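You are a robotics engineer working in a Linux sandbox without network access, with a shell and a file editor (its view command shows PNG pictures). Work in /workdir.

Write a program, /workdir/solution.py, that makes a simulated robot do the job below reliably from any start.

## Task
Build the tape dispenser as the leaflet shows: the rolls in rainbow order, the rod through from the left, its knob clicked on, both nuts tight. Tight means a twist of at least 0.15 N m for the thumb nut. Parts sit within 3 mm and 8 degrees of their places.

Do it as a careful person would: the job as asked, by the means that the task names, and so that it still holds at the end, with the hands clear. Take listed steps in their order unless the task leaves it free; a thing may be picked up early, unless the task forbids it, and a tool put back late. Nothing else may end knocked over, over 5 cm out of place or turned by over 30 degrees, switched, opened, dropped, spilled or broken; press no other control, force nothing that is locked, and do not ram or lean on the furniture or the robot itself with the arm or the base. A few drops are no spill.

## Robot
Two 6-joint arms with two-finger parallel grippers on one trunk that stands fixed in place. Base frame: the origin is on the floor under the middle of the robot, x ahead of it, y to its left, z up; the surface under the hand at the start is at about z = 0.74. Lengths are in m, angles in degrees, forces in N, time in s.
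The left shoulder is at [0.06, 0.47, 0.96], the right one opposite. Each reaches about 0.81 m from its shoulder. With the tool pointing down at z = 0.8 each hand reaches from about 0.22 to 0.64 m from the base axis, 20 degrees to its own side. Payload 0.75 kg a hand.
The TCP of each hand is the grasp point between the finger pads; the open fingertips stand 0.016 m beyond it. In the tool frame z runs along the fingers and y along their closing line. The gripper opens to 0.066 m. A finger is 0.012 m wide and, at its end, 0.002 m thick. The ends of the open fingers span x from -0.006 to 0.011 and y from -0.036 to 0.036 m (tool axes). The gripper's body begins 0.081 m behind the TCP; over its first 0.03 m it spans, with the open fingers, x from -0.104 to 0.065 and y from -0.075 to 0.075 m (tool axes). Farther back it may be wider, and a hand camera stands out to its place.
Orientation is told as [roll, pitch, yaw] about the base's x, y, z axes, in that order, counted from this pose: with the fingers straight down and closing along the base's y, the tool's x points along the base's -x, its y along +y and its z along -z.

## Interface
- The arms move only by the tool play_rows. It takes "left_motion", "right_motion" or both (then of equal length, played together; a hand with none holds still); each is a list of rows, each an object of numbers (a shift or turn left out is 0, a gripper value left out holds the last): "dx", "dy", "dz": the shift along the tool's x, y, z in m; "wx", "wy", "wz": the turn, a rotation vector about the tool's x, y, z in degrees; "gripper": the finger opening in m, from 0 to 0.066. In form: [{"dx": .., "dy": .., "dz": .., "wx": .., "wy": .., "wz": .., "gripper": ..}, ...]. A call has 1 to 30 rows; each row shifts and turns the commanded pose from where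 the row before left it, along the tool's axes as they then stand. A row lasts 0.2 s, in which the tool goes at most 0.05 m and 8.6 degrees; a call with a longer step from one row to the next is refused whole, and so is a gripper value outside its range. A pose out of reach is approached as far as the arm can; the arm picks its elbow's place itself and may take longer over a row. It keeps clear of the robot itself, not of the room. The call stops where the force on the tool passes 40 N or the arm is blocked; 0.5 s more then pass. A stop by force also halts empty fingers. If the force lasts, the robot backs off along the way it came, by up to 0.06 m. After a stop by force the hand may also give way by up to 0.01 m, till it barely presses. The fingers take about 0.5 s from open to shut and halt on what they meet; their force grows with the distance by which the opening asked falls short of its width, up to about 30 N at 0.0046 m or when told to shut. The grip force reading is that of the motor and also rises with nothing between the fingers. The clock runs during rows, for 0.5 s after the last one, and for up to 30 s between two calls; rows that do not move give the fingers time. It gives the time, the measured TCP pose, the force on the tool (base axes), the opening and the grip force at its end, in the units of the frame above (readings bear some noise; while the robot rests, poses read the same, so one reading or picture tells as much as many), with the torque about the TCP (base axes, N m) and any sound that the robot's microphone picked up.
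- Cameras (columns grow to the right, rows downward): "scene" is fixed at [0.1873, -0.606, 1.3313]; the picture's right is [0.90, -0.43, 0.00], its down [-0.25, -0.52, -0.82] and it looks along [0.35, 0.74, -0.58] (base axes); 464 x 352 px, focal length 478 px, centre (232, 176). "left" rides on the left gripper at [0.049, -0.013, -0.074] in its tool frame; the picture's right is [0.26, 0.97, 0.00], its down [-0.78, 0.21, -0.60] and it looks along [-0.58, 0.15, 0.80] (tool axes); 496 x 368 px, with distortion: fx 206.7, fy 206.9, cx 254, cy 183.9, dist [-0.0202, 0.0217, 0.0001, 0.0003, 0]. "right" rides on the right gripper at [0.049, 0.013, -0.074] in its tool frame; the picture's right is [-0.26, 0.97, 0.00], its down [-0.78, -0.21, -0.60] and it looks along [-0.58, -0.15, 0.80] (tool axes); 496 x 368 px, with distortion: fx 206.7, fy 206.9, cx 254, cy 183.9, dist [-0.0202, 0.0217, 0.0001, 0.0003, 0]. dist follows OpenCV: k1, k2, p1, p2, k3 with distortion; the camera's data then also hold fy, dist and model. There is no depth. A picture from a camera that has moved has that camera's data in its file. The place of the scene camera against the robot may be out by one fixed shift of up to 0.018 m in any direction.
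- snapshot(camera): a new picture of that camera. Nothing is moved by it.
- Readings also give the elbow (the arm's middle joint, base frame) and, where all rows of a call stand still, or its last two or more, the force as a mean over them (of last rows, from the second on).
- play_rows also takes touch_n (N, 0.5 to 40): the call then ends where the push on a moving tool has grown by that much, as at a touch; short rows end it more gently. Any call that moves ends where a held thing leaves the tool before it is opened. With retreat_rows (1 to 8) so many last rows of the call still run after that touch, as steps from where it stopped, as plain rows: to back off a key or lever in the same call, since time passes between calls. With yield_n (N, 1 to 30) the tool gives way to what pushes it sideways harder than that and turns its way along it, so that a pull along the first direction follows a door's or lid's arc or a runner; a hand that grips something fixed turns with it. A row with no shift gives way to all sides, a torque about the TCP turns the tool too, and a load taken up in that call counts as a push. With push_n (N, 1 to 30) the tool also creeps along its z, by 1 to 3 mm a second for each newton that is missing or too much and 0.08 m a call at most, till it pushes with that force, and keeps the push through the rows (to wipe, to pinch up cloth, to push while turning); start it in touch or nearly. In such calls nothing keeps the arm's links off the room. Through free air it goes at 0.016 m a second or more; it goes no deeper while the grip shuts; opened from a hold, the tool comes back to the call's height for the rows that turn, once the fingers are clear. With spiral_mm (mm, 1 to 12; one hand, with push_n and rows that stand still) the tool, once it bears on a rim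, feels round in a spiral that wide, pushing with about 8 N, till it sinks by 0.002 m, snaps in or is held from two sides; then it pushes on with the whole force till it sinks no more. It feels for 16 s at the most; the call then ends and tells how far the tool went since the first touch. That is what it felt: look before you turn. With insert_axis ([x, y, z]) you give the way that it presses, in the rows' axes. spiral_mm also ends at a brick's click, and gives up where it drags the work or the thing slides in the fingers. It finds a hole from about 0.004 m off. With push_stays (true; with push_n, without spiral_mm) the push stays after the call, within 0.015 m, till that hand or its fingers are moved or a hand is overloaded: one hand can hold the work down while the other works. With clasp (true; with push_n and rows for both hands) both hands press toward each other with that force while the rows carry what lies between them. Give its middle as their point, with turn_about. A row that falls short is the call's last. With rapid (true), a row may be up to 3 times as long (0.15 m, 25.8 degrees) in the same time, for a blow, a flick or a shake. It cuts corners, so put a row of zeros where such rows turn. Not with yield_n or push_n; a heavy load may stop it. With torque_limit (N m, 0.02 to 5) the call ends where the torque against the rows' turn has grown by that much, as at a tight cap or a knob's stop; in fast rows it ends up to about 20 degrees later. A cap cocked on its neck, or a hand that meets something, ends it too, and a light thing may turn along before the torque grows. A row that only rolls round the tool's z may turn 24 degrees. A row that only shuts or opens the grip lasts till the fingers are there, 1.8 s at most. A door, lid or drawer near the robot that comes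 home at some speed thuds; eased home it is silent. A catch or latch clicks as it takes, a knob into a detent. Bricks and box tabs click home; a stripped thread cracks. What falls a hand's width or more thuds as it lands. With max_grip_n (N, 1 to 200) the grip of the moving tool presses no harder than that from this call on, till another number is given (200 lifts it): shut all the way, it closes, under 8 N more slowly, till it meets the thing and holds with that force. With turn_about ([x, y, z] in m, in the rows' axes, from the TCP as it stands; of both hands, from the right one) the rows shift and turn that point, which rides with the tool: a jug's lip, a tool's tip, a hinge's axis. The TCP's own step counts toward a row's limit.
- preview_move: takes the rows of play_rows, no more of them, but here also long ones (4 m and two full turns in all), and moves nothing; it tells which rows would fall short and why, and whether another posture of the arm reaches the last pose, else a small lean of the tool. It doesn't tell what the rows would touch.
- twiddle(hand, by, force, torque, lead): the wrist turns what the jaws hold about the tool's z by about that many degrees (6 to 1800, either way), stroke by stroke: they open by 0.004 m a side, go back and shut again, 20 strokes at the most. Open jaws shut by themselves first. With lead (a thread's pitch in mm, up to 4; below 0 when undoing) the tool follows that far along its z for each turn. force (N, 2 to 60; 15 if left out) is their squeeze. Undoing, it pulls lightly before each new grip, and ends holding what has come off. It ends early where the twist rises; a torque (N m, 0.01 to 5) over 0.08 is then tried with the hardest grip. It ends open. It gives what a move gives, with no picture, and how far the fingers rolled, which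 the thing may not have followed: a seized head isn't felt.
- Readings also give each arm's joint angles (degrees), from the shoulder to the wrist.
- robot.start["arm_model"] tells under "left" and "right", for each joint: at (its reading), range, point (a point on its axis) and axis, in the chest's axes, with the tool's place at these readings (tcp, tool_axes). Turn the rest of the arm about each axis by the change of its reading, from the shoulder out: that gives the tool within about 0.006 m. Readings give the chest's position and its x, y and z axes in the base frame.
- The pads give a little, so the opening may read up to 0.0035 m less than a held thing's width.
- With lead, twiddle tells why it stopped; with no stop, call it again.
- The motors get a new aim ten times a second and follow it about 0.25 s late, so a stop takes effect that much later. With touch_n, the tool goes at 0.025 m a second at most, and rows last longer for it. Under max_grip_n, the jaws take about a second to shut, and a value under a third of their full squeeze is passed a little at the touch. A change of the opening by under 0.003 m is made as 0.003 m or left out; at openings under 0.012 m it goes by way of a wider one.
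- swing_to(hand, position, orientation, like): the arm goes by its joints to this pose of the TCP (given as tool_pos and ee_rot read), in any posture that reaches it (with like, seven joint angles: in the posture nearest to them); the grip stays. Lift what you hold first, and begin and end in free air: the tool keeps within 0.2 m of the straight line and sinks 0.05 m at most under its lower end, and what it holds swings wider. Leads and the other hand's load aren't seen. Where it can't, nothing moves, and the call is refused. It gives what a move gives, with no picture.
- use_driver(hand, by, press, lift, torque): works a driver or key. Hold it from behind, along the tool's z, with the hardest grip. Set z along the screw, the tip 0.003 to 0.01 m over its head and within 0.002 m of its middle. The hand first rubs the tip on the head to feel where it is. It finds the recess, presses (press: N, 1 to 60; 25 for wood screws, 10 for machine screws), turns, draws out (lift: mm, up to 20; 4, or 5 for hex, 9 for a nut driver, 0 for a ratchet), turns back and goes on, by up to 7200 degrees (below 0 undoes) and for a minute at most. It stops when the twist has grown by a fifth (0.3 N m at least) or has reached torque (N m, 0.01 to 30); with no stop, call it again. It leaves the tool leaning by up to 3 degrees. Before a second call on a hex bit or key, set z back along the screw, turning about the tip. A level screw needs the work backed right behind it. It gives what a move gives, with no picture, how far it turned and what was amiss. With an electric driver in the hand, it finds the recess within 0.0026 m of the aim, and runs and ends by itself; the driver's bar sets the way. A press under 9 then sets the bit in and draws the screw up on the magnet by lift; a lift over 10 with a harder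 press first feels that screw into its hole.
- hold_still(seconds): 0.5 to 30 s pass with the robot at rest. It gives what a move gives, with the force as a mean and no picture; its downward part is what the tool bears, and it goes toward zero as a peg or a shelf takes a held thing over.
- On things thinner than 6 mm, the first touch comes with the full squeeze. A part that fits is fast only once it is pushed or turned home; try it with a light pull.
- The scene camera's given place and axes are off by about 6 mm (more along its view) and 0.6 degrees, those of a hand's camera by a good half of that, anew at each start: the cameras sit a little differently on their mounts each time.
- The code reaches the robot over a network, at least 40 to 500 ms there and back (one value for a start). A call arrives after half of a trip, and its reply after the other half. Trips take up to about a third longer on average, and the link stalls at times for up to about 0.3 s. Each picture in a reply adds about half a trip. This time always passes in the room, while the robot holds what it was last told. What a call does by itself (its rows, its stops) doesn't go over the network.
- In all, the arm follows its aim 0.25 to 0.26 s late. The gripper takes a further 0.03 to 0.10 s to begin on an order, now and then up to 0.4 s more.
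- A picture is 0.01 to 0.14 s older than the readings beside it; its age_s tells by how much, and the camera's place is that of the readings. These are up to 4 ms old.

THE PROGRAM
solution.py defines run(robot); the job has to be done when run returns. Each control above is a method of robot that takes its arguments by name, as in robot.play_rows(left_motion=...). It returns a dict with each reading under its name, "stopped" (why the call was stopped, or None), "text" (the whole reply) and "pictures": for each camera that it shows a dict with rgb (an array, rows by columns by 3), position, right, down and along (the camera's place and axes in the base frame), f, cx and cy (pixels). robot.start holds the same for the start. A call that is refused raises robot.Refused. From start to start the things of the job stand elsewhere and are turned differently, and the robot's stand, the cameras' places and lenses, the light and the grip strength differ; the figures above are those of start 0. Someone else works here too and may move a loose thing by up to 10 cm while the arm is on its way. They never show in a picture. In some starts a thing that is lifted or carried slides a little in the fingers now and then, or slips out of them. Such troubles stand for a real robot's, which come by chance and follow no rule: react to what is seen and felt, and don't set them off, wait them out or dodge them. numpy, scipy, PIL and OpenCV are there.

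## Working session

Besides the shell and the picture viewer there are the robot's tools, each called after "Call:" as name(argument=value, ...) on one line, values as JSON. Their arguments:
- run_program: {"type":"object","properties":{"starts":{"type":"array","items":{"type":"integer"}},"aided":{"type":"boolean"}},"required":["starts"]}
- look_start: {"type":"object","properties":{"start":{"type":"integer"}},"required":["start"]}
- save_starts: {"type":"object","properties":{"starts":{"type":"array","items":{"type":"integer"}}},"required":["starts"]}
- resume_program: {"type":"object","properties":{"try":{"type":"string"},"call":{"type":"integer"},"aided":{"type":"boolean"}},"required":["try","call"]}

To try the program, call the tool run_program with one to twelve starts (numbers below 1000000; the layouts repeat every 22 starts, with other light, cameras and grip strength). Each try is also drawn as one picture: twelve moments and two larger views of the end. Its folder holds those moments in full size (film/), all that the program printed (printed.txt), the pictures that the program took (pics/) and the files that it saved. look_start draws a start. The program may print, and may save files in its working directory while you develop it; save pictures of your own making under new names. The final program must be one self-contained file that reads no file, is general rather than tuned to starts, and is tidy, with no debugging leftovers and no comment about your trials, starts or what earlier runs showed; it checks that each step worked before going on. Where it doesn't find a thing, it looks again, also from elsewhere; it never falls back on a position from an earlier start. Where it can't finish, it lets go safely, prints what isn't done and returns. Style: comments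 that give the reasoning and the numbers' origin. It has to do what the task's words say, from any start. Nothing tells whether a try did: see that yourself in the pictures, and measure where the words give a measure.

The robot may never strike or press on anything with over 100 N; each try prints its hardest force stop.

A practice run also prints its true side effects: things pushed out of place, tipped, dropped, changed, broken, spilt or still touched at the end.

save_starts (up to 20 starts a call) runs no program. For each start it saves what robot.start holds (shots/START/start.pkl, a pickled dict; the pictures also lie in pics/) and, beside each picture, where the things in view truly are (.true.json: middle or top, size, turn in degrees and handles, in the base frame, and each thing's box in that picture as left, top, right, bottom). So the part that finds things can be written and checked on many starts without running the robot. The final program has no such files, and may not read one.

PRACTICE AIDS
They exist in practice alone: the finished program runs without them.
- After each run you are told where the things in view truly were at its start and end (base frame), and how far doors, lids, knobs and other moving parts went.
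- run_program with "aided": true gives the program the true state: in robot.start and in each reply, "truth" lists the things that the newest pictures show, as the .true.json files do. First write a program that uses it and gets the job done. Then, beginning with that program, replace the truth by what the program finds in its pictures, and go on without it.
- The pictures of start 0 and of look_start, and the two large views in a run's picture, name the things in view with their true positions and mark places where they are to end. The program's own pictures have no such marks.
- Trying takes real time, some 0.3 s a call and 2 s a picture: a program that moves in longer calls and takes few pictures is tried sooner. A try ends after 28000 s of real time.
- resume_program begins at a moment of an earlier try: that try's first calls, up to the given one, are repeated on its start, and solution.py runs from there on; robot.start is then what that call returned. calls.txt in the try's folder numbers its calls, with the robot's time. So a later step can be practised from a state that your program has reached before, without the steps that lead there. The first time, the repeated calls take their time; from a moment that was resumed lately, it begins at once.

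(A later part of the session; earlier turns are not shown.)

```bash
cd /workdir && cat src/20_arm.py src/30_vision.py
```

```text
# ---------------------------------------------------------------------------- kinematics

# Link lengths and the upper arm's crank, as robot.start["arm_model"] gives them.
UPPER_ARM, CRANK, LOWER_ARM, HAND = 0.30585, 11.227, 0.3, 0.1998
TOOL_DOWN = np.diag([-1.0, 1.0, -1.0, 1.0])


class Arm:
    """One arm: its kinematics, its latest readings, and how the real arm differs from them.

    The readings are off by a fixed amount in each joint (offsets) and in the arm's footing (root),
    and the camera sits a little off its mount. All three are estimated from the pictures.
    "Read" poses are in the robot's own terms; all others are where things really are.
    """

    def __init__(self, name, start):
        model = start["arm_model"][name]
        self.name = name
        self.side = -1 if name == "left" else 1
        self.shoulder = np.add(model["point"][1], start["chest position"])
        self.palm = palm_shape(self.side)
        self.offsets, self.root = np.zeros(6), EYE
        self.update(start)
        self.read_mount = inv(self.read_pose) @ camera_pose(start["pictures"][name])
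        self.mount = self.read_mount
        self.command = self.read_pose
        self.trim = np.zeros(6)

    def update(self, reply):
        self.read_pose = shift(reply[self.name + "_tool_pos"])
        turned = Rotation.from_euler("xyz", reply[self.name + "_ee_rot"], degrees=True)
        self.read_pose[:3, :3] = turned.as_matrix() @ TOOL_DOWN[:3, :3]
        self.joints = self.inverse(self.read_pose)
        self.width = reply[self.name + "_width"]
        self.force = np.array(reply[self.name + "_force"])

    def links(self, joints):
        """Read poses of the wrist's centre (z along the forearm) and of the tool."""
        q = np.moveaxis(joints, -1, 0)
        wrist = (shift(self.shoulder) @ turn(Z, self.side * q[0]) @ turn(Y, q[1] + CRANK) @ shift(UPPER_ARM * Z)
                 @ turn(Y, q[2] - CRANK) @ shift(LOWER_ARM * Z) @ turn(Z, self.side * q[3]))
        return wrist, wrist @ turn(Y, q[4]) @ turn(Z, self.side * q[5]) @ shift(HAND * Z)

    def forward(self, joints):
        return self.links(joints)[1]

    def reach(self, wrists):
        """The first three joints for read places of the wrist, elbow up. Out of reach, the arm is straight."""
        wrists = wrists - self.shoulder
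        cosine = (dot(wrists, wrists) - UPPER_ARM ** 2 - LOWER_ARM ** 2) / (2 * UPPER_ARM * LOWER_ARM)
        bend = np.arccos(np.clip(cosine, -1, 1))
        lean = (np.arctan2(norm(wrists[..., :2]), wrists[..., 2])
                - np.arctan2(LOWER_ARM * np.sin(bend), UPPER_ARM + LOWER_ARM * np.cos(bend)))
        swing = np.arctan2(wrists[..., 1], wrists[..., 0])
        return self.side * np.degrees(swing), np.degrees(lean) - CRANK, np.degrees(bend) + CRANK

    def inverse(self, read_pose):
        """Joints for a read pose of the tool, with the wrist bent forward."""
        waist, shoulder, elbow = self.reach(read_pose[..., :3, 3] - HAND * read_pose[..., :3, 2])
        rest = turn(Y, -shoulder - elbow) @ turn(Z, -self.side * waist) @ read_pose
        return np.stack([waist, shoulder, elbow,
                         self.side * np.degrees(np.arctan2(rest[..., 1, 2], rest[..., 0, 2])),
                         np.degrees(np.arccos(np.clip(rest[..., 2, 2], -1, 1))),
                         self.side * np.degrees(np.arctan2(rest[..., 2, 1], -rest[..., 2, 0]))], -1)

    def sag(self, joints):
        """How far the commands must lead the joints to bear the arm's weight; trim is what moves have added."""
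        stretch = np.clip(90 - joints[2], 0, 60) / 40
        return self.trim + np.array([0, -0.45, 0.05, -0.2, -0.1, 0.15]) + stretch * np.array([0, -0.3, 0.25, 0, -0.15, 0])

    def pose_at(self, joints):
        return self.root @ self.forward(joints + self.offsets)

    def joints_for(self, pose):
        return self.inverse(inv(self.root) @ pose) - self.offsets

    @property
    def pose(self):
        return self.pose_at(self.joints)

    def solids(self, joints, width):
        """(shape, pose) of the fingers, the hand's body and the forearm."""
        wrist, tool = (self.root @ link for link in self.links(joints + self.offsets))
        fingers = [(FINGERS[side], tool @ mm(y=side * width / 2 / MM)) for side in (-1, 1)]
        return fingers + [(self.palm, tool), (FOREARM, wrist)]


def camera_pose(picture):
    pose = shift(picture["position"])
    axes = np.array([picture["right"], picture["down"], picture["along"]]).T
    pose[:3, :3] = Rotation.from_matrix(axes).as_matrix()
    return pose
# ---------------------------------------------------------------------------- pictures

EDGE_BINS = 8  # directions told apart when edges are looked up


class Picture:
    """A picture, with the arms' readings at its time."""

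    def __init__(self, data, arm, arms):
        self.rgb, self.arm = data["rgb"], arm
        self.given = camera_pose(data)
        self.focal = np.array([data["f"], data.get("fy", data["f"])])
        self.centre = np.array([data["cx"], data["cy"]]) - 0.5
        self.lens = np.array(data.get("dist", np.zeros(5)), float)
        self.size = np.array(self.rgb.shape[1::-1])
        self.joints = {each: each.joints for each in arms}
        self.widths = {each: each.width for each in arms}
        if arm:
            self.joints[arm] = arm.inverse(self.given @ inv(arm.read_mount))
        self.jitter = EYE
        self.pose = self.given
        self._edge_distance = None

    def pixels(self, local):
        """Pixels of points given in the camera's own axes; what lies behind it lands far outside."""
        flat = local[..., :2] / np.maximum(local[..., 2:], 1e-6)
        x, y = flat[..., 0], flat[..., 1]
        r2 = np.minimum(x * x + y * y, 4.0)
        k1, k2, p1, p2, k3 = self.lens
        gain = 1 + r2 * (k1 + r2 * (k2 + r2 * k3)) + 2 * np.clip(p1 * y + p2 * x, -0.1, 0.1)
        return np.stack([x * gain + p2 * r2, y * gain + p1 * r2], -1) * self.focal + self.centre

    def project(self, points):
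        return self.pixels((points - self.pose[:3, 3]) @ self.pose[:3, :3])

    def rays(self, pixels):
        """Unit sight lines in the camera's own axes."""
        scaled = ((np.asarray(pixels, float) - self.centre) / self.focal).reshape(-1, 1, 2)
        flat = cv2.undistortPoints(scaled, np.eye(3), self.lens)[:, 0]
        return unit(np.c_[flat, np.ones(len(flat))])

    def inside(self, pixels, margin=3):
        return ((pixels > margin) & (pixels < self.size - 1 - margin)).all(-1)

    def cover(self, solids, grow):
        """Mask of what the given (shape, pose) pairs cover, grown by some pixels."""
        mask = np.zeros(self.rgb.shape[:2], np.uint8)
        for shape, pose in solids:
            for hull in shape.hulls:
                local = carry(inv(self.pose) @ pose, hull.points)
                local = local[local[:, 2] > 0.004]
                if len(local) > 2:
                    outline = cv2.convexHull(np.clip(self.pixels(local), -4000, 4000).round().astype(np.int32))
                    cv2.fillConvexPoly(mask, outline, 1)
        return cv2.dilate(mask, np.ones((2 * grow + 1,) * 2, np.uint8)) > 0

    def robot_solids(self):
        """What of the robot can stand in this picture; a hand's camera sees only its fingers."""
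        return [solid for arm, joints in self.joints.items()
                for solid in arm.solids(joints, self.widths[arm])[:2 if arm is self.arm else 4]]

    def features(self):
        """Brightness and two colour differences, scaled so that a faint edge is about 1 a pixel.

        Colour counts more than brightness, as shadows and highlights hardly change it.
        """
        rgb = self.rgb.astype(np.float32)
        red, green, blue = cv2.split(rgb / (rgb.mean(2, keepdims=True) + 25))
        bright = rgb.mean(2) / (np.percentile(rgb[::8, ::8], 75) + 20)
        colours = cv2.GaussianBlur(cv2.merge([red - blue, 1.3 * green - 0.65 * (red + blue)]), (0, 0), 0.6)
        return np.dstack([bright, colours]).astype(np.float32) * 28

    def edge_distance(self):
        """For each edge direction, every pixel's distance (in quarter pixels) to such an edge.

        Pixels where the robot stands, and the border, hold 255: nothing is known there.
        """
        if self._edge_distance is None:
            smooth = cv2.GaussianBlur(self.features(), (0, 0), 0.6)
            dx, dy = (cv2.Scharr(smooth, cv2.CV_32F, *order) / 32 for order in ((1, 0), (0, 1)))
            along, across = dot(dx, dx) - dot(dy, dy), 2 * dot(dx, dy)
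            strength, angle = np.hypot(along, across) ** 0.5, np.arctan2(across, along) / 2
            edges = cv2.Canny(*((100 * strength * part(angle)).astype(np.int16) for part in (np.cos, np.sin)),
                              60, 110, L2gradient=True) > 0
            unknown = self.cover(self.robot_solids(), 3)
            unknown[[0, -1]] = unknown[:, [0, -1]] = True
            maps = []
            for k in range(EDGE_BINS):
                like = edges & ~unknown & (np.cos(2 * (angle - k * np.pi / EDGE_BINS)) > 0.72)
                distance = cv2.distanceTransform((~like).astype(np.uint8), cv2.DIST_L2, 3)
                maps.append(np.where(unknown, 255, np.minimum(distance, 63) * 4).astype(np.uint8))
            self._edge_distance = np.array(maps)
        return self._edge_distance


def sample(image, pixels):
    """Values of an image at a two-dimensional array of pixels."""
    return cv2.remap(image, pixels.astype(np.float32), None, cv2.INTER_LINEAR, borderMode=cv2.BORDER_REPLICATE)


def edges_across(features, pixels, normals, dark, reach):
    """Offsets (in pixels, along each normal) and strengths of the three clearest edges within reach."""
    steps = np.arange(-reach - 1.5, reach + 1.6, 0.5)
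    line = pixels[:, None] + steps[:, None] * normals[:, None]
    sideways = (normals[:, ::-1] * (1, -1))[:, None]
    profile = sum(sample(features, line + k * sideways) for k in (-1.2, 0, 1.2)) / 3
    slope = (profile[:, 3:] - profile[:, :-3]) / 1.5
    strength = np.where(dark[:, None] & (slope[..., 0] < 0), 0, norm(slope))
    before, here, after = strength[:, :-2], strength[:, 1:-1], strength[:, 2:]
    peak = np.where((here > before) & (here >= after) & (here > 0.6), here, 0)
    offset = steps[2:-3] + 0.25 + 0.25 * (before - after) / np.minimum(before - 2 * here + after, -1e-6)
    best = np.argsort(-peak, 1)[:, :3]
    peak, offset = np.take_along_axis(peak, best, 1), np.take_along_axis(offset, best, 1)
    return np.where(peak > 0.2 * peak[:, :1], offset, 99.0), peak


class Thing:
    """A rigid thing. Its pose is kept relative to what carries it: a thing, an arm, or the room."""

    def __init__(self, kind, pose, parent=None, colour=None):
        self.kind, self.colour = kind, colour
        self.name = f"{colour} {kind}" if colour else kind
        self.shape = SHAPES[kind]
        self.local, self.parent = pose, parent
        self.columns = None

    def pose_in(self, picture=None):
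        if isinstance(self.parent, Arm):
            return self.parent.pose_at(picture.joints[self.parent] if picture else self.parent.joints) @ self.local
        return self.parent.pose_in(picture) @ self.local if self.parent else self.local

    pose = property(pose_in)


class World:
    """The arms' errors and the poses of all things, as one Gaussian estimate that pictures refine."""

    SCENE = slice(36, 42)  # after 18 numbers for each arm: joint offsets, camera mount, footing

    def __init__(self, start):
        self.arms = [Arm(name, start) for name in ("left", "right")]
        self.things = []
        self.scene_error = EYE
        self.random = np.random.default_rng(0)
        # The sizes of these errors follow the robot's description.
        arm = np.r_[np.array([0.6, 0.6, 0.6, 2, 2, 3]) * DEG, spread(3, 0.35), spread(4, 0.3)]
        self.covariance = np.diag(np.r_[arm, arm, spread(15, 0.7)] ** 2)

    def add(self, thing, doubt):
        thing.columns = slice(len(self.covariance), len(self.covariance) + 6)
        self.covariance = block_diag(self.covariance, np.diag(doubt ** 2))
        self.things.append(thing)
        return thing

    def set(self, thing, pose, doubt, parent=None):
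        """Forget where a thing was."""
        thing.local, thing.parent = (inv(parent.pose) @ pose if parent else pose), parent
        self.covariance[thing.columns] = self.covariance[:, thing.columns] = 0
        self.loosen(thing, doubt)

    def loosen(self, thing, doubt):
        self.covariance[thing.columns, thing.columns] += np.diag(doubt ** 2)

    def picture(self, name, data):
        return self.aim(Picture(data, next((arm for arm in self.arms if arm.name == name), None), self.arms))

    def aim(self, picture):
        arm = picture.arm
        pose = arm.pose_at(picture.joints[arm]) @ arm.mount if arm else picture.given @ self.scene_error
        picture.pose = pose @ picture.jitter
        return picture

    def step(self, change, pictures):
        """Apply a small change of all numbers; each picture's own jitter follows the lasting ones."""
        for arm, part in zip(self.arms, change[:36].reshape(2, 3, 6)):
            arm.offsets = arm.offsets + part[0] / DEG
            arm.mount = arm.mount @ screw(part[1])
            arm.root = arm.root @ shift(arm.shoulder) @ screw(part[2]) @ shift(-arm.shoulder)
        self.scene_error = self.scene_error @ screw(change[self.SCENE])
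        for thing in self.things:
            thing.local = thing.local @ screw(change[thing.columns])
        for picture, part in zip(pictures, change[len(self.covariance):].reshape(-1, 6)):
            picture.jitter = picture.jitter @ screw(part)
        for picture in pictures:
            self.aim(picture)

    def tool_rates(self, arm, joints, size):
        """How a hand moves in the room with each number of the estimate."""
        rates, first = np.zeros((6, size)), 18 * self.arms.index(arm)
        moved = arm.pose_at(joints + 0.01 * np.eye(6)) @ inv(arm.pose_at(joints))
        rates[:, first:first + 6] = np.c_[moved[:, :3, 3], moved[:, (2, 0, 1), (1, 2, 0)]].T / (0.01 * DEG)
        rates[:, first + 12:first + 18] = adjoint(arm.root @ shift(arm.shoulder))
        return rates

    def camera_rates(self, picture, size):
        if picture.arm:
            rates = self.tool_rates(picture.arm, picture.joints[picture.arm], size)
            first = 18 * self.arms.index(picture.arm) + 6
        else:
            rates, first = np.zeros((6, size)), self.SCENE.start
        rates[:, first:first + 6] = adjoint(picture.pose)
        return rates

    def thing_rates(self, thing, picture, size):
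        if thing is None:
            return np.zeros((6, size))
        if isinstance(thing, Arm):
            return self.tool_rates(thing, picture.joints[thing], size)
        rates = self.thing_rates(thing.parent, picture, size)
        rates[:, thing.columns] = adjoint(thing.pose_in(picture))
        return rates

    def tie(self, pictures):
        """Find the arms' and cameras' errors roughly, from any spots that two pictures share.

        The two sight lines to one spot have to meet. This needs no knowledge of the things, and
        brings all pictures close enough together for edges to be matched.
        """
        sift, spots = cv2.SIFT_create(500, contrastThreshold=0.02), []
        for picture in pictures:
            clear = ~picture.cover(picture.robot_solids(), 8)
            keys, looks = sift.detectAndCompute(cv2.cvtColor(picture.rgb, cv2.COLOR_RGB2GRAY), clear.astype(np.uint8))
            spots.append((picture.rays([key.pt for key in keys]), np.sqrt(looks)) if len(keys) > 5 else None)
        which, rays = [], []
        for i, j in itertools.combinations([k for k, found in enumerate(spots) if found], 2):
            for best, second in cv2.BFMatcher().knnMatch(spots[i][1], spots[j][1], 2):
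                if best.distance < 0.72 * second.distance:
                    which.append((i, j))
                    rays.append((spots[i][0][best.queryIdx], spots[j][0][best.trainIdx]))
        which, rays = np.array(which), np.array(rays)
        size = len(self.covariance)
        prior, total = inv(self.covariance), np.zeros(size)
        for tolerance in np.geomspace(0.06, 0.003, 14):  # radians; 0.005 is a pixel
            poses = np.array([picture.pose for picture in pictures])[which]
            eyes, sights = poses[..., :3, 3], dot(poses[..., :3, :3], rays[:, :, None])
            normal, apart = np.cross(sights[:, 0], sights[:, 1]), eyes[:, 1] - eyes[:, 0]
            depths = dot(np.cross(apart[:, None], sights[:, ::-1]), normal[:, None]) / (dot(normal, normal)[:, None] + 1e-12)
            spot = (eyes + depths[..., None] * sights).mean(1)
            across = unit(normal) / np.maximum(norm(depths), 0.05)[:, None]
            miss = dot(apart, across)
            weight = ((depths.min(1) > 0.06) & (depths.max(1) < 2) & (spot[:, 2] > TABLE - 0.01 - 2 * tolerance)
                      & (norm(normal) > 0.1)) / (1 + (miss / tolerance) ** 2) ** 2 / max(tolerance, 0.008) ** 2
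            rates = np.array([self.camera_rates(picture, size) for picture in pictures])
            lever = np.c_[across, np.cross(spot, across)]
            slope = np.einsum("ni,nij->nj", lever, rates[which[:, 1]] - rates[which[:, 0]])
            change = -np.linalg.solve(prior + (slope.T * weight) @ slope, prior @ total + slope.T @ (weight * miss))
            total += change
            self.step(change, pictures)
        trace("tie", len(miss), (np.abs(miss[weight > 0]) < 0.005).sum())

    def visible(self, picture, things):
        """For each thing: the rows of its edge samples that the picture should show, with places and tangents."""
        eye, found = picture.pose[:3, 3], []
        for thing in things:
            pose = thing.pose_in(picture)
            places, tangents, seen = thing.shape.facing((inv(pose) @ picture.pose)[:3, 3])
            places, tangents = carry(pose, places), tangents @ pose[:3, :3].T
            seen &= picture.inside(picture.project(places)) & (np.abs(dot(tangents, unit(places - eye))) < 0.95)
            found.append((np.flatnonzero(seen), places[seen], tangents[seen]))
        places = np.vstack([each[1] for each in found])
        sights, hidden = unit(places - eye), np.zeros(len(places), bool)
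        # Things are shrunk so that they do not hide their own edges; the robot's rough outline is grown.
        solids = [(thing.shape, thing.pose_in(picture), -0.8 * MM) for thing in self.things]
        for shape, pose, grow in solids + [(*solid, 1.0 * MM) for solid in picture.robot_solids()]:
            back = inv(pose)
            for hull in shape.hulls:
                towards = pose[:3, :3] @ hull.centre + pose[:3, 3] - eye
                near = np.flatnonzero(~hidden & (towards @ towards - (sights @ towards) ** 2 < hull.radius ** 2))
                if len(near):
                    hidden[near] = hull.blocks((back @ picture.pose)[:3, 3], carry(back, places[near]), grow)
        parts = np.split(~hidden, np.cumsum([len(each[0]) for each in found])[:-1])
        return [tuple(column[keep] for column in each) for each, keep in zip(found, parts)]

    def match(self, picture, things, reach):
        """For each thing in view: its edge samples (own axes), their pixels and normals, and edges near them."""
        features, out = picture.features(), []
        for thing, (rows, places, tangents) in zip(things, self.visible(picture, things)):
            if len(rows) >= 4:
                pixels = picture.project(places)
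                along = unit(picture.project(places + 0.1 * MM * tangents) - pixels)
                normals = along[:, ::-1] * (-1, 1)
                offsets, strengths = edges_across(features, pixels, normals, thing.shape.edges[rows, 13] > 0, reach)
                out.append((thing, carry(inv(thing.pose_in(picture)), places), pixels, normals, offsets, strengths))
        return out

    def adjust(self, pictures, things, reach=5.0):
        """Pull the estimate onto the things' edges in the pictures, which lie within reach (pixels).

        Returns for each thing the share of its visible edge samples that found an edge, and their number.
        """
        lasting = len(self.covariance)
        size = lasting + 6 * len(pictures)
        # Readings are steady to 0.1 mm, and the arm gives a little as friction loads it.
        prior = block_diag(inv(self.covariance), np.diag(np.tile(spread(0.15, 0.05), len(pictures)) ** -2.0))
        total, support = np.zeros(size), {}
        for picture in pictures:
            picture.jitter = EYE
            self.aim(picture)
        for window, tolerances in ((reach, np.geomspace(reach * 0.7, 1.2, 4)), (2.5, (1.2, 0.9, 0.8))):
            matches = []
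            for k, picture in enumerate(pictures):
                camera = self.camera_rates(picture, size)
                camera[:, lasting + 6 * k:lasting + 6 * k + 6] = adjoint(picture.pose)
                matches += [(picture, self.thing_rates(found[0], picture, size) - camera, *found)
                            for found in self.match(picture, things, window)]
            for tolerance in tolerances:
                information, pull = prior.copy(), prior @ total
                support = {thing: np.zeros(2) for thing in things}
                for picture, rates, thing, local, pixels, normals, offsets, strengths in matches:
                    places = carry(thing.pose_in(picture), local)
                    moved = dot(picture.project(places + 0.01 * MM * np.eye(4, 3)[:, None]) - pixels, normals)
                    gradient = (moved[:3] - moved[3]).T / (0.01 * MM)
                    misses = moved[3][:, None] - offsets
                    weights = strengths / (strengths + 1.5) / (1 + (misses / tolerance) ** 2) ** 2
                    miss = np.take_along_axis(misses, weights.argmax(1)[:, None], 1)[:, 0]
                    # Neighbouring samples err alike, so each counts as if it were off by 1.3 pixels.
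                    weight = weights.max(1) / max(1.3, tolerance) ** 2
                    lever = np.c_[gradient, np.cross(places, gradient)]
                    used = np.flatnonzero(rates.any(0))
                    slope = lever @ rates[:, used]
                    information[np.ix_(used, used)] += (slope.T * weight) @ slope
                    pull[used] += slope.T @ (weight * miss)
                    support[thing] += (np.abs(miss) < 1).sum(), len(miss)
                change = -np.linalg.solve(information, pull)
                total += change
                self.step(change, pictures)
        covariance = inv(information)[:lasting, :lasting]
        self.covariance = (covariance + covariance.T) / 2
        return {thing: (hits / max(count, 1), int(count)) for thing, (hits, count) in support.items()}
```

```bash
cd /workdir && cat src/40_plan.py src/50_motion.py
```

```text
# ---------------------------------------------------------------------------- planning

# The joints' ranges, less a margin. A straighter elbow reads its own friction as a force stop,
# and near a straight wrist the two rolling joints would have to race.
LOWEST = np.array([-60, -70, 36, -150, 10, -168])
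HIGHEST = np.array([120, 67.5, 165, 150, 121, 168])
STEEPEST = 58.0  # the hand's body meets the table if the tool leans farther
UNABLE = 1000.0  # the cost of what cannot be done
DETOUR = 5.0     # the cost of putting a thing down on the way to take it anew


def gaps(solids, obstacles, enough):
    """Least distance, up to enough, from each of a stack of placings of some solids to the obstacles."""
    least = np.full(len(solids[0][1]), enough)
    others = [(hull, inv(pose), carry(pose, hull.centre[None])[0]) for shape, pose in obstacles for hull in shape.hulls]
    for shape, poses in solids:
        for hull in shape.hulls:
            centres = carry(poses, hull.centre[None])
            apart = norm(centres - np.reshape([each[2] for each in others], (-1, 3))) - [each[0].radius for each in others]
            for k in np.flatnonzero(apart.min(0) < hull.radius + enough):
                other, back, _ = others[k]
                near = np.flatnonzero((apart[:, k] < hull.radius + least) & (least > 0))
                near = near[other.parted(hull, back @ poses[near]) < least[near]]
                near = near[hull.parted(other, inv(back @ poses[near])) < least[near]]
                if len(near):
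                    least[near] = np.minimum(least[near], other.gap(hull, back @ poses[near]))
    return least


def tilt_of(tools):
    return np.degrees(np.arccos(np.clip(-tools[..., 2, 2], -1, 1)))


def stretch_cost(shoulder, elbow):
    return np.where((elbow < LOWEST[2]) | (shoulder > HIGHEST[1]), UNABLE, (np.maximum(72 - elbow, 0) / 20) ** 2)


def posture_cost(joints):
    wrist = (np.maximum(30 - joints[..., 4], 0) / 15) ** 2 + (joints[..., 3] / 110) ** 2 + (joints[..., 5] / 250) ** 2
    outside = ((joints < LOWEST) | (joints > HIGHEST)).any(-1)
    return stretch_cost(joints[..., 1], joints[..., 2]) + wrist + UNABLE * outside


def holds(kind, pose):
    """All tool poses from above that hold a thing lying so, with the number of each one's grasp and a cost for leaning."""
    tools = combine(pose, SYMMETRY[kind], GRASPS[kind].poses)
    # Jaws that do not close level press the thing on its support, and the lower finger soon meets that.
    skew = np.abs(tools[:, 2, 1])
    rows = np.flatnonzero((tilt_of(tools) < STEEPEST) & (skew < 0.6))
    return tools[rows], rows % len(GRASPS[kind].poses), (tilt_of(tools[rows]) / 55) ** 2 + (skew[rows] / 0.45) ** 2


def least_by(numbers, costs, count):
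    """The least cost (last axis) for each number below count."""
    return np.stack([costs[..., numbers == k].min(-1, initial=UNABLE) for k in range(count)], -1)


class Seat:
    """A place for a thing: on a carrier (the base or a rack), or on the table if that is None."""

    def __init__(self, carrier, local):
        self.carrier, self.local = carrier, local

    @property
    def pose(self):
        return self.carrier.pose @ self.local if self.carrier else self.local


class Planner:
    """Chooses grasps, ways and places to look from. It moves nothing."""

    def __init__(self, world):
        self.world = world
        self.arms = world.arms

    def other(self, arm):
        return self.arms[arm is self.arms[0]]

    def standing(self, but=()):
        """Solids of the things that no hand holds, but for some and what rides on them."""
        return [(thing.shape, thing.pose) for thing in self.world.things
                if not {thing, thing.parent} & {*but, *self.arms}]

    def room(self, arm, joints, width, but=(), rival=(), loaded=False):
        """The room around a hand for each row of joints, in mm as they count for a finger, up to 10.

        The hand's body swings farther and is known less well, so it needs more. The robot itself
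        keeps its arms apart, so the rival's solids need the most.
        """
        solids, obstacles = arm.solids(joints, width), self.standing(but)
        fine = solids[:2] + [(thing.shape, solids[2][1] @ thing.local)
                             for thing in self.world.things if loaded and thing.parent is arm]
        rooms = [gaps(fine, obstacles, 10 * MM), gaps(solids[2:], obstacles, 25 * MM) / 2.5]
        if rival:
            rooms.append((gaps(fine + solids[2:], rival, 45 * MM) - 15 * MM) / 3)
        for group, floor, share in ((fine, TABLE - 6 * MM, 1), (solids[2:], TABLE, 0.4)):
            points = np.hstack([carry(poses, hull.points[::3]) for shape, poses in group for hull in shape.hulls])
            rooms.append((points[..., 2].min(1) - floor) * share)
            # The clutter's heights are upper bounds, so reaching into them is costly but not ruled out.
            above = (points[..., 2] - self.world.clutter.height(points)).min(1)
            rooms.append(np.interp(above, (-0.04, 0, 0.012), (1.2 * MM, 4 * MM, 10 * MM)))
        return np.min(rooms, 0) / MM

    def price(self, arm, tools, widths, costs=0.0, **around):
        """The cost of putting the tool in each pose with its fingers so wide."""
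        joints = arm.joints_for(tools)
        costs = costs + posture_cost(joints)
        able = np.flatnonzero(costs < UNABLE)
        if len(able):
            room = self.room(arm, joints[able], np.broadcast_to(widths, costs.shape)[able], **around)
            costs[able] += np.where(room < 0.3, UNABLE, (np.maximum(6 - room, 0) / 2.2) ** 2)
        return costs

    def handling(self, arm, thing, pose, play, wanted=None, **around):
        """For each grasp: the cost of the best tool pose on a thing lying so, and that pose. play is the opening to spare."""
        grasps = GRASPS[thing.kind]
        tools, numbers, costs = holds(thing.kind, pose)
        if wanted is not None:
            costs[~wanted[numbers]] = UNABLE
        costs = self.price(arm, tools, grasps.widths[numbers] + play, costs, but=[thing], **around)
        best = [np.argmin(np.where(numbers == k, costs, np.inf)) for k in range(len(grasps.poses))] if len(tools) else []
        return least_by(numbers, costs, len(grasps.poses)), tools[best]

    def rough(self, arm, kind, local, carriers):
        """The same from reach alone, for a thing that rides on each of a stack of level carriers."""
        tools, numbers, costs = holds(kind, local)
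        wrists = carry(inv(arm.root) @ carriers, tools[:, :3, 3] - HAND * tools[:, :3, 2])
        return least_by(numbers, costs + stretch_cost(*arm.reach(wrists)[1:]), len(GRASPS[kind].poses))

    def release_pose(self, thing, seat):
        """Plates are let go 4 mm short and slide home, which leaves the fingers room beside the rolls."""
        return mm(z=4 * (thing.kind in ("divider", "end plate") and seat.carrier is not None)) @ seat.pose

    def transfer(self, thing, seat, hands, stopovers=None, **around):
        """The next carry of a thing toward its seat, which only the given hands may fill.

        Returns the whole cost, the arm, the tool's pose on the thing, its width there, and where to put it.
        """
        grasps = GRASPS[thing.kind]
        takes = {arm: self.handling(arm, thing, thing.pose, 9 * MM, **around) for arm in (self.arms if stopovers else hands)}
        puts = {arm: self.handling(arm, thing, self.release_pose(thing, seat), 3 * MM, **around)[0] + grasps.costs
                for arm in hands}

        def cheapest(onward, place):
            cost, k, arm = min((((takes[arm][0] + onward[arm]).min(), (takes[arm][0] + onward[arm]).argmin(), arm)
                                for arm in onward), key=lambda option: option[0])
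            return cost, arm, takes[arm][1][k] if cost < UNABLE else None, grasps.widths[k], place

        best = cheapest(puts, seat)
        floor = min(take[0].min() for take in takes.values()) + min(put.min() for put in puts.values()) + DETOUR
        if not stopovers or best[0] < floor + 1:
            return best
        places = stopovers()
        guesses = []
        for place in places:
            there = {arm: self.rough(arm, thing.kind, place.pose, EYE) for arm in self.arms}
            guesses.append(min((takes[arm][0] + grasps.costs + there[arm]).min() for arm in takes)
                           + min((there[arm] + puts[arm]).min() for arm in puts) + DETOUR)
        for k in np.argsort(guesses)[:12]:
            if guesses[k] < min(best[0] - 1, UNABLE):
                pose = places[k].pose
                later = min((self.handling(arm, thing, pose, 9 * MM, puts[arm] < UNABLE)[0] + puts[arm]).min() for arm in puts)
                first = {arm: self.handling(arm, thing, pose, 3 * MM, takes[arm][0] < UNABLE)[0] + grasps.costs
                         + later + DETOUR for arm in takes}
                best = min(best, cheapest(first, places[k]), key=lambda option: option[0])
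        return best

    def free_spots(self, thing, rests, yaws, spacing, margin):
        """Poses for a thing on the bare mat, with a margin to everything else."""
        x, y = np.mgrid[0.26:0.62:spacing, -0.38:0.34:spacing].reshape(2, -1)
        poses = combine(shift(np.c_[x, y, 0 * x + TABLE]), turn(Z, yaws), rests)
        outline = np.vstack([hull.points[::4] for hull in thing.shape.hulls[:2]])
        poses = poses[self.world.clutter.distance(carry(poses, outline)).min(1) > margin]
        return poses[gaps([(thing.shape, poses)], self.standing([thing]), margin) >= margin] if len(poses) else poses

    def route(self, arm, goal, width):
        """Joints along a way to the goal that keeps clear of everything, as low as it can be; or None."""
        rival = self.other(arm).solids(self.other(arm).joints, self.other(arm).width)
        ends = np.array([arm.joints, arm.joints_for(goal)])
        for height in (0, 0.09, 0.13, 0.18, 0.24, 0.32):
            over = np.array([arm.pose, goal])
            over[:, 2, 3] = np.maximum(over[:, 2, 3], TABLE + height)
            turning = np.clip(arm.joints_for(over), np.minimum(LOWEST, ends), np.maximum(HIGHEST, ends))
            stops = [ends[0], *turning, ends[1]]
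            path = np.vstack([np.linspace(a, b, int(np.abs((b - a) / (1, 1, 1, 3, 3, 5)).max()) + 2)
                              for a, b in zip(stops, stops[1:])])
            room = self.room(arm, path, width, rival=rival, loaded=True)
            places = arm.pose_at(path)[:, :3, 3]
            # Near a tight start or goal the way may be as tight as they are.
            need = np.min([room[end] - 1 + norm(places - places[end]) / MM / 8 for end in (0, -1)], 0)
            if (room >= np.minimum(need, 9.5)).all():
                return path
        return None

    def viewpoints(self, arm, targets, rival, distance=0.15, unlike=()):
        """Tool poses, best first, from which a hand's camera sees the target points.

        They keep clear of the rival's solids, and differ in direction from the given sight lines.
        """
        centre = targets.mean(0)
        ahead = np.degrees(np.arctan2(*(centre - arm.shoulder)[1::-1]))
        tools = combine(shift(centre), turn(Z, ahead + np.array([-35, 0, 35])), turn(Y, (0, -25, -50)), TOOL_DOWN,
                        turn(Z, np.arange(0, 360, 30)))
        # This sight line passes just beyond the open fingertips, where they hide nothing.
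        sight = arm.mount[:3, :3] @ unit(Z - 0.25 * Y)
        reaches = distance * np.array([1, 1.3, 1.8])
        tools = combine(tools, shift(-arm.mount[:3, 3] - np.outer(reaches, sight)))
        joints, eyes = arm.joints_for(tools), (tools @ arm.mount)[:, :3, 3]
        costs = 3 * np.log(norm(eyes - centre) / distance) + np.abs(joints - arm.joints).sum(1) / 400
        for line in unlike:
            costs += 3 * np.maximum(unit(centre - eyes) @ line, 0) ** 4
        near = [thing for thing in self.world.things if norm(thing.pose[:3, 3] - centre) < 12 * MM]
        for target in targets:
            hidden = np.zeros(len(tools), bool)
            for shape, pose in [*rival, *self.standing(near)]:
                for hull in shape.hulls:
                    hidden |= hull.blocks(carry(inv(pose), target[None])[0], carry(inv(pose), eyes), -1 * MM)
            costs += hidden * 6 / len(targets)
        first = np.argsort(costs + posture_cost(joints))[:120]
        costs = self.price(arm, tools[first], WIDE, costs[first], rival=rival)
        order = np.argsort(costs)
        return tools[first[order[costs[order] < 12]]]
# ---------------------------------------------------------------------------- motion

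# Friction holds each joint until its command leads it by this much (degrees, from the readings).
FRICTION = np.array([0.15, 0.9, 0.33, 0.14, 0.15, 0.14])
# A joint that is made to move at all stops about this far from where it should.
SCATTER = np.array([0.04, 0.2, 0.12, 0.07, 0.08, 0.1])


def blend(a, b, shares):
    """Poses on the straight way from pose a to pose b."""
    return a @ screw(np.multiply.outer(shares, twist_of(inv(a) @ b)))


class Rig:
    """Moves the arms to where they are really meant to be, in spite of their friction and sag."""

    def __init__(self, robot):
        self.robot = robot
        self.world = World(robot.start)
        self.arms = self.world.arms

    def call(self, name, **arguments):
        reply = getattr(self.robot, name)(**arguments)
        for arm in self.arms:
            arm.update(reply)
        return reply

    def snapshot(self, arm):
        name = arm.name if arm else "scene"
        return self.world.picture(name, self.robot.snapshot(camera=name)["pictures"][name])

    def play(self, commands, width=None, **options):
        """Send joint commands, one a row, to one arm or both."""
        count = max(len(joints) for joints in commands.values())
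        for first in range(0, count, 30):
            motions = {}
            for arm, joints in commands.items():
                rows = motions[arm.name + "_motion"] = []
                for pose in arm.forward(joints[np.minimum(np.arange(first, min(first + 30, count)), len(joints) - 1)]):
                    step = twist_of(inv(arm.command) @ pose) / spread(1000, 1)
                    rows.append(dict(zip(("dx", "dy", "dz", "wx", "wy", "wz"), step.round(7).tolist())))
                    arm.command = pose
                if width is not None:
                    rows[0]["gripper"] = float(width)
            reply = self.call("play_rows", **motions, **options)
            if reply["stopped"]:
                for arm in commands:
                    arm.command = arm.read_pose
                break
        return reply

    def lead(self, arm, path):
        """Commands that make the joints follow a path: each is pulled ahead the way it has to go."""
        pull = np.clip((arm.inverse(arm.command) - arm.joints - arm.sag(arm.joints)) / FRICTION, -0.5, 0.5)
        commands, passed = [], arm.joints
        for joints in path:
            going = np.abs(joints - passed) > 0.015
            pull = np.where(going, np.sign(joints - passed), pull)
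            passed = np.where(going, joints, passed)
            commands.append(joints + arm.sag(joints) + pull * FRICTION)
        return np.array(commands)

    def follow(self, paths, free=True, **options):
        before = {arm: arm.joints for arm in paths}
        commands = {arm: self.lead(arm, path) for arm, path in paths.items()}
        reply = self.play(commands, **options)
        if free and not reply["stopped"]:
            for arm, path in paths.items():
                pull = (commands[arm][-1] - path[-1] - arm.sag(path[-1])) / FRICTION
                short = path[-1] - arm.joints
                arm.trim = arm.trim + np.where(np.abs(pull) > 0.99, 0.6 * np.clip(short, -FRICTION * 2, FRICTION * 2), 0)
        return reply

    def line(self, arm, goal, speed):
        """Joints along the straight way of the tool, a row apart, at about this speed (mm a second)."""
        start = arm.pose
        length = max(norm(goal[:3, 3] - start[:3, 3]) / MM, 4 * angle_between(start, goal))
        count = int(length / (0.2 * speed)) + 2
        shares = np.linspace(0, 1, count + 1)[1:]
        return arm.joints_for(blend(start, goal, np.r_[0.6 * shares + 0.4 * np.sin(shares * np.pi / 2) ** 2, 1]))

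    def glide(self, arm, goal, speed=60.0, **options):
        return self.follow({arm: self.line(arm, goal, speed)}, **options)

    def grip(self, arm, width, **options):
        return self.call("play_rows", **{arm.name + "_motion": [{"gripper": float(width)}]}, **options)

    def settle(self, arm, goal, frame, limits, rounds=8):
        """Bring a frame that rides on the tool within limits (a twist in its axes) of where the goal puts it.

        Each joint that is moved adds its scatter, so only those are moved that pay their way.
        """
        choices = np.array(list(itertools.product((0, 1), repeat=6)))[1:]
        for _ in range(rounds):
            back = inv(arm.pose @ frame)
            miss = twist_of(back @ goal @ frame) / limits
            trace("  settle", miss * limits / spread(1, 1), arm.trim)
            if np.abs(miss).max() < 1:
                return True
            slopes = np.array([twist_of(back @ pose @ frame) for pose in arm.pose_at(arm.joints + 0.01 * np.eye(6))])
            slopes = slopes.T / 0.01 / limits[:, None] * choices[:, None]
            steps = np.linalg.pinv(slopes) @ miss
            expected = norm(dot(slopes, steps[:, None]) - miss) ** 2 + ((slopes * SCATTER) ** 2).sum((1, 2))
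            step, before = steps[expected.argmin()], arm.joints
            self.follow({arm: arm.joints + np.outer((0.5, 1, 1), step)})
            trace("     want", step, "got", arm.joints - before)
        return False
```

```bash
cd /workdir && cat dev/lib.py dev/rec.py dev/probe.py tmp/a.py o m
```

```text
"""Loads src/*.py into one namespace for offline work."""
import os
os.environ['OPENBLAS_NUM_THREADS']='1'
import glob,pickle,time,sys
def trace(*a): print(*a)
for _f in sorted(glob.glob('/workdir/src/*.py')): exec(compile(open(_f).read(),_f,'exec'))
np.set_printoptions(suppress=True,linewidth=200,precision=2,floatmode='fixed',sign=' ')
def load(run):
    s=int(run.split('start')[1]); start=pickle.load(open(f'/workdir/shots/{s}/start.pkl','rb'))
    W=World(start); P=[]
    for n,d in start['pictures'].items(): p=W.picture(n,d); p.i=0; P.append(p)
    for i,l in enumerate(pickle.load(open(f'/workdir/runs/{run}/log.pkl','rb'))):
        if l['name']=='snapshot':
            for a in W.arms: a.update(l['last'])
            for n,d in l['r']['pictures'].items(): p=W.picture(n,d); p.i=i+1; P.append(p)
    return W,P
KIND={'dispenser base':'base','plate holder':'plate rack','tape holder':'roll rack','rod rest':'rest','spotted tape roll':'roll','divider':'divider','end plate':'end plate','dispenser rod':'rod','rod knob':'knob','tear bar':'bar','thumb nut':'nut'}
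def draw(W,p,things=None,s=3,box=None,robot=False,gam=0.75):
    W.aim(p); things=W.things if things is None else things
    im=((p.rgb[:,:,::-1]/255)**gam*255).astype('u1')
    x0,y0,x1,y1=box or (0,0,496,368)
    im=cv2.warpAffine(im,np.array([[s,0,-s*x0+(s-1)/2],[0,s,-s*y0+(s-1)/2]],float),(int((x1-x0)*s),int((y1-y0)*s)),flags=cv2.INTER_CUBIC)
    def pts(P,c,r=1):
        for u in (p.project(P)-(x0,y0))*s+(s-1)/2:
            if abs(u).max()<4000: cv2.circle(im,tuple(np.round(u*16).astype(int)),int(r*16),c,-1,cv2.LINE_AA,4)
    if things:
        for r,P,t in W.visible(p,things): pts(P,(0,0,255),1 if s>1.6 else .5)
    if robot:
        for sh,pose in p.robot_solids():
            for h in sh.hulls: pts(carry(pose,h.points),(0,255,0),1.5)
    cv2.putText(im,str(getattr(p,'i','')),(5,20),0,0.7,(0,255,255),2)
    return im
def around(W,p,c,half,s,things=None,**k):
    W.aim(p); u=np.round(p.project(np.array(c))).astype(int); return draw(W,p,things,s,(u[0]-half,u[1]-half,u[0]+half,u[1]+half),**k)
def montage(ims,n,f):
    ims=list(ims)
    while len(ims)%n: ims.append(ims[0]*0)
    cv2.imwrite(f,np.vstack([np.hstack(ims[i:i+n]) for i in range(0,len(ims),n)]))
def tw(M): return twist_of(M)/spread(1,1)
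def calib(W):
    for a in W.arms: print(a.name,a.offsets,'mount',tw(a.mount@inv(a.read_mount)),'root',tw(shift(-a.shoulder)@a.root@shift(a.shoulder)))
    print('scene',tw(W.scene_error))
def best_views(W,P,thing,n,local=(0,0,0),key=None):
    """pictures in which a local point of a thing is nearest and not hidden by the fingers"""
    c=carry(thing.pose,np.array([local])*MM)[0]; out=[]
    for p in P:
        W.aim(p); u=p.project(c)
        if p.inside(u,15) and not p.cover(p.robot_solids(),4)[int(u[1]),int(u[0])]: out.append((norm(p.pose[:3,3]-c)/p.focal[0],p))
    out.sort(key=lambda x:x[0]); return c,[p for d,p in out[:n]]
def zoomed(W,p,c,half_mm,size=330,**k):
    W.aim(p); d=(c-p.pose[:3,3])@p.pose[:3,2]; h=half_mm*MM/d*p.focal[0]; u=p.project(np.array(c))
    return cv2.resize(draw(W,p,k.pop('things',None),size/2/h,(u[0]-h,u[1]-h,u[0]+h,u[1]+h),**k),(size,size))
def calls(run):
    out=[]
    with open(f'/workdir/runs/{run}/log.pkl','rb') as f:
        while True:
            try: out.append(pickle.load(f))
            except Exception: return out
def jac(arm,q):
    M=arm.forward(q); D=arm.forward(q+.01*np.eye(6))
    return np.c_[D[:,:3,3]-M[:3,3],Rotation.from_matrix(D[:,:3,:3]@M[:3,:3].T).as_rotvec()].T/(.01*DEG)
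"""Wraps the robot to log every call (dev only)."""
import pickle,time,sys,numpy as np
class Rec:
    def __init__(s,robot):
        s._r=robot; s.start=robot.start; s.Refused=robot.Refused; s.n=0; s.f=open('log.pkl','wb'); s.last=robot.start; s.truth=robot.start.get('truth',[])
        pickle.dump(dict(name='start',k={},r=robot.start),s.f)
    def __getattr__(s,name):
        def call(**k):
            r=getattr(s._r,name)(**k); s.n+=1
            if 'left_tool_pos' in r: s.last=r
            if 'truth' in r: s.truth=r['truth']
            pickle.dump(dict(name=name,k=k,r={a:b for a,b in r.items() if a!='pictures'}),s.f); s.f.flush()
            extra={a:b for a,b in r.items() if not any(a.endswith(e) for e in ('tool_pos','ee_rot','force','torque','width','angles','elbow','position','axes','text','truth','pictures','time_s','z of','taken')) and b is not None}
            if extra: print(f'   #{s.n}',name,extra,flush=True)
            return r
        return call
import sys; sys.path.insert(0,'/workdir/dev')
import lib
from lib import *
from rec import Rec
def begin(robot):
    sys.stdout=open('out.txt','w',buffering=1)
    R=Rec(robot); rig=Rig(R); W=rig.world
    for s in (0,8,11):
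        st=pickle.load(open(f'/workdir/shots/{s}/start.pkl','rb'))
        if np.allclose(st['left_tool_pos'],robot.start['left_tool_pos'],atol=1e-3): break
    W0,_=pickle.load(open(f'/workdir/tmp/w{s}.pkl','rb'))
    for a,b in zip(W.arms,W0.arms): a.offsets,a.root,a.mount=b.offsets,b.root,b.mount
    W.things,W.covariance,W.scene_error=W0.things,W0.covariance,W0.scene_error
    T={}
    for t in W.things: t.shape=SHAPES[t.kind]; T.setdefault(t.kind,[]).append(t)
    snap=rig.snapshot
    def snapshot(arm):
        p=snap(arm); p.i=R.n; return p
    rig.snapshot=snapshot
    return R,rig,W,T
def down(p,yaw=0,tilt=0,roll=0):
    """tool at p; camera side toward -x at yaw 0; tilt>0 points the fingers toward +x(yaw)"""
    return shift(p)@turn(Z,yaw)@turn(Y,-tilt)@TOOL_DOWN@turn(Z,roll)
def jmove(rig,arm,goal,**k):
    q=arm.joints_for(goal); n=int(max(np.abs(q-arm.joints).max()/4.5,norm(goal[:3,3]-arm.pose[:3,3])/.025,angle_between(goal,arm.pose)/4.5))+2
    u=np.linspace(0,1,n+1)[1:]; u=np.r_[.6*u+.4*np.sin(u*np.pi/2)**2,1]
    r=rig.follow({arm:arm.joints+np.outer(u,q-arm.joints)},**k); err(arm,goal,'jmove'); return r
def err(arm,goal,tag=''):
    print(tag,arm.name,'err',(arm.pose[:3,3]-goal[:3,3])*1e3,'q',arm.joints.round(0).astype(int),'F',arm.force,'w',arm.width)
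def shot(rig,arm,things,reach=5,tag=''):
    ps=[rig.snapshot(a) for a in (arm if isinstance(arm,(list,tuple)) else [arm])]; old=[t.pose for t in things]
    r=rig.world.adjust(ps,things,reach) if things else {}
    for t,o in zip(things,old): print('  look',ps[0].i,tag,t.name,'%.2f %d'%r[t],'moved',tw(inv(o)@t.pose))
    for p in ps: cv2.imwrite(f'v{p.i:03d}.jpg',draw(rig.world,p,s=2))
    return ps
def truth(R,name): return [(t['centre'],t['yaw'],t['tilt']) for t in R.truth if name in t['name']]
lib.trace=lambda *a:None
def which(robot):
    for s in range(22):
        if np.allclose(pickle.load(open(f'/workdir/shots/{s}/start.pkl','rb'))['left_tool_pos'],robot.start['left_tool_pos'],atol=1e-3): return s
def yaw_of(M): return np.degrees(np.arctan2(M[1,0],M[0,0]))
def tip(g,depth=0): return g@mm(-PAD_X,0,depth-FINGERTIP)
def up(d): return mm(0,0,d)
def take(rig,arm,t,g,width,**k):
    jmove(rig,arm,up(50)@g,width=width); shot(rig,arm,[t]); rig.glide(arm,g,40); rig.settle(arm,g,EYE,spread(1,2),4); err(arm,g,'at')
    rig.grip(arm,0,**k); err(arm,g,'grip'); rig.world.set(t,t.pose,spread(1,1.5),arm)
import sys; sys.path.insert(0,'/workdir/dev')
from lib import *
for s in map(int,sys.argv[1:]):
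    W,P=load(f'005_start{s}')
    P=P[:48]
    W.tie(P[::2]); 
    TT=pickle.load(open(f'runs/005_start{s}/things.pkl','rb'))
    seen=[]
    for l in pickle.load(open(f'runs/005_start{s}/log.pkl','rb')): TT+=l['r'].get('truth',[])
    if s==0: TT+=pickle.load(open('runs/003_start0/log.pkl','rb'))[-1][2]['truth'][10:15]
    for t in TT:
        k=KIND.get(t['name'])
        if not k or any(k==a and norm(np.subtract(b,t['centre']))<.008 for a,b in seen): continue
        seen.append((k,t['centre']))
        c=np.array(t['centre']); yaw=t['yaw']; E=EYE
        if k in('base','plate rack','roll rack','rest'): c[2]=TABLE; d=spread((1,1,.02),(.01,.01,1))
        else: d=spread(1,1)
        if k in('divider','end plate'): c[2]=TABLE+AXIS_Z*MM
        if k=='rod': yaw+=90
        if k=='roll' and c[2]<.75: E=turn(Y,90)
        if t['tilt']>3: print(t)
        W.add(Thing(k,shift(c)@turn(Z,yaw)@E),d)
    C=W.covariance.copy(); W.adjust(P,[t for t in W.things if t.kind in('base','plate rack','roll rack','end plate')],8); W.covariance=C.copy(); r=W.adjust(P,W.things); W.covariance=C; r=W.adjust(P,W.things); calib(W)
    print([(k.name,round(float(v[0]),2),v[1]) for k,v in r.items()])
    pickle.dump((W,P),open(f'tmp/w{s}.pkl','wb'))
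#!/bin/bash
# prints out.txt of the latest run (optionally of start $1)
d=$(ls -d /workdir/runs/*_start${1:-*} | tail -1); echo $d; sed 's/  */ /g' $d/out.txt | cut -c1-${W:-220}
#!/usr/bin/env python3
# m cols scale x0,y0,x1,y1|- files... -> tmp/a.png
import sys,cv2,numpy as np
n=int(sys.argv[1]); s=float(sys.argv[2]); ims=[]
for f in sys.argv[4:]:
    im=cv2.imread(f)
    if sys.argv[3]!='-': x0,y0,x1,y1=map(int,sys.argv[3].split(',')); im=im[y0:y1,x0:x1]
    im=cv2.resize(im,None,fx=s,fy=s,interpolation=cv2.INTER_AREA if s<1 else cv2.INTER_CUBIC)
    if ims: im=cv2.resize(im,ims[0].shape[1::-1])
    cv2.putText(im,f.split('/')[-1][:-4],(4,im.shape[0]-6),0,.5,(0,255,255),1); ims.append(im)
while len(ims)%n: ims.append(ims[0]*0)
cv2.imwrite('/workdir/tmp/a.png',np.vstack([np.hstack(ims[i:i+n]) for i in range(0,len(ims),n)]))
```

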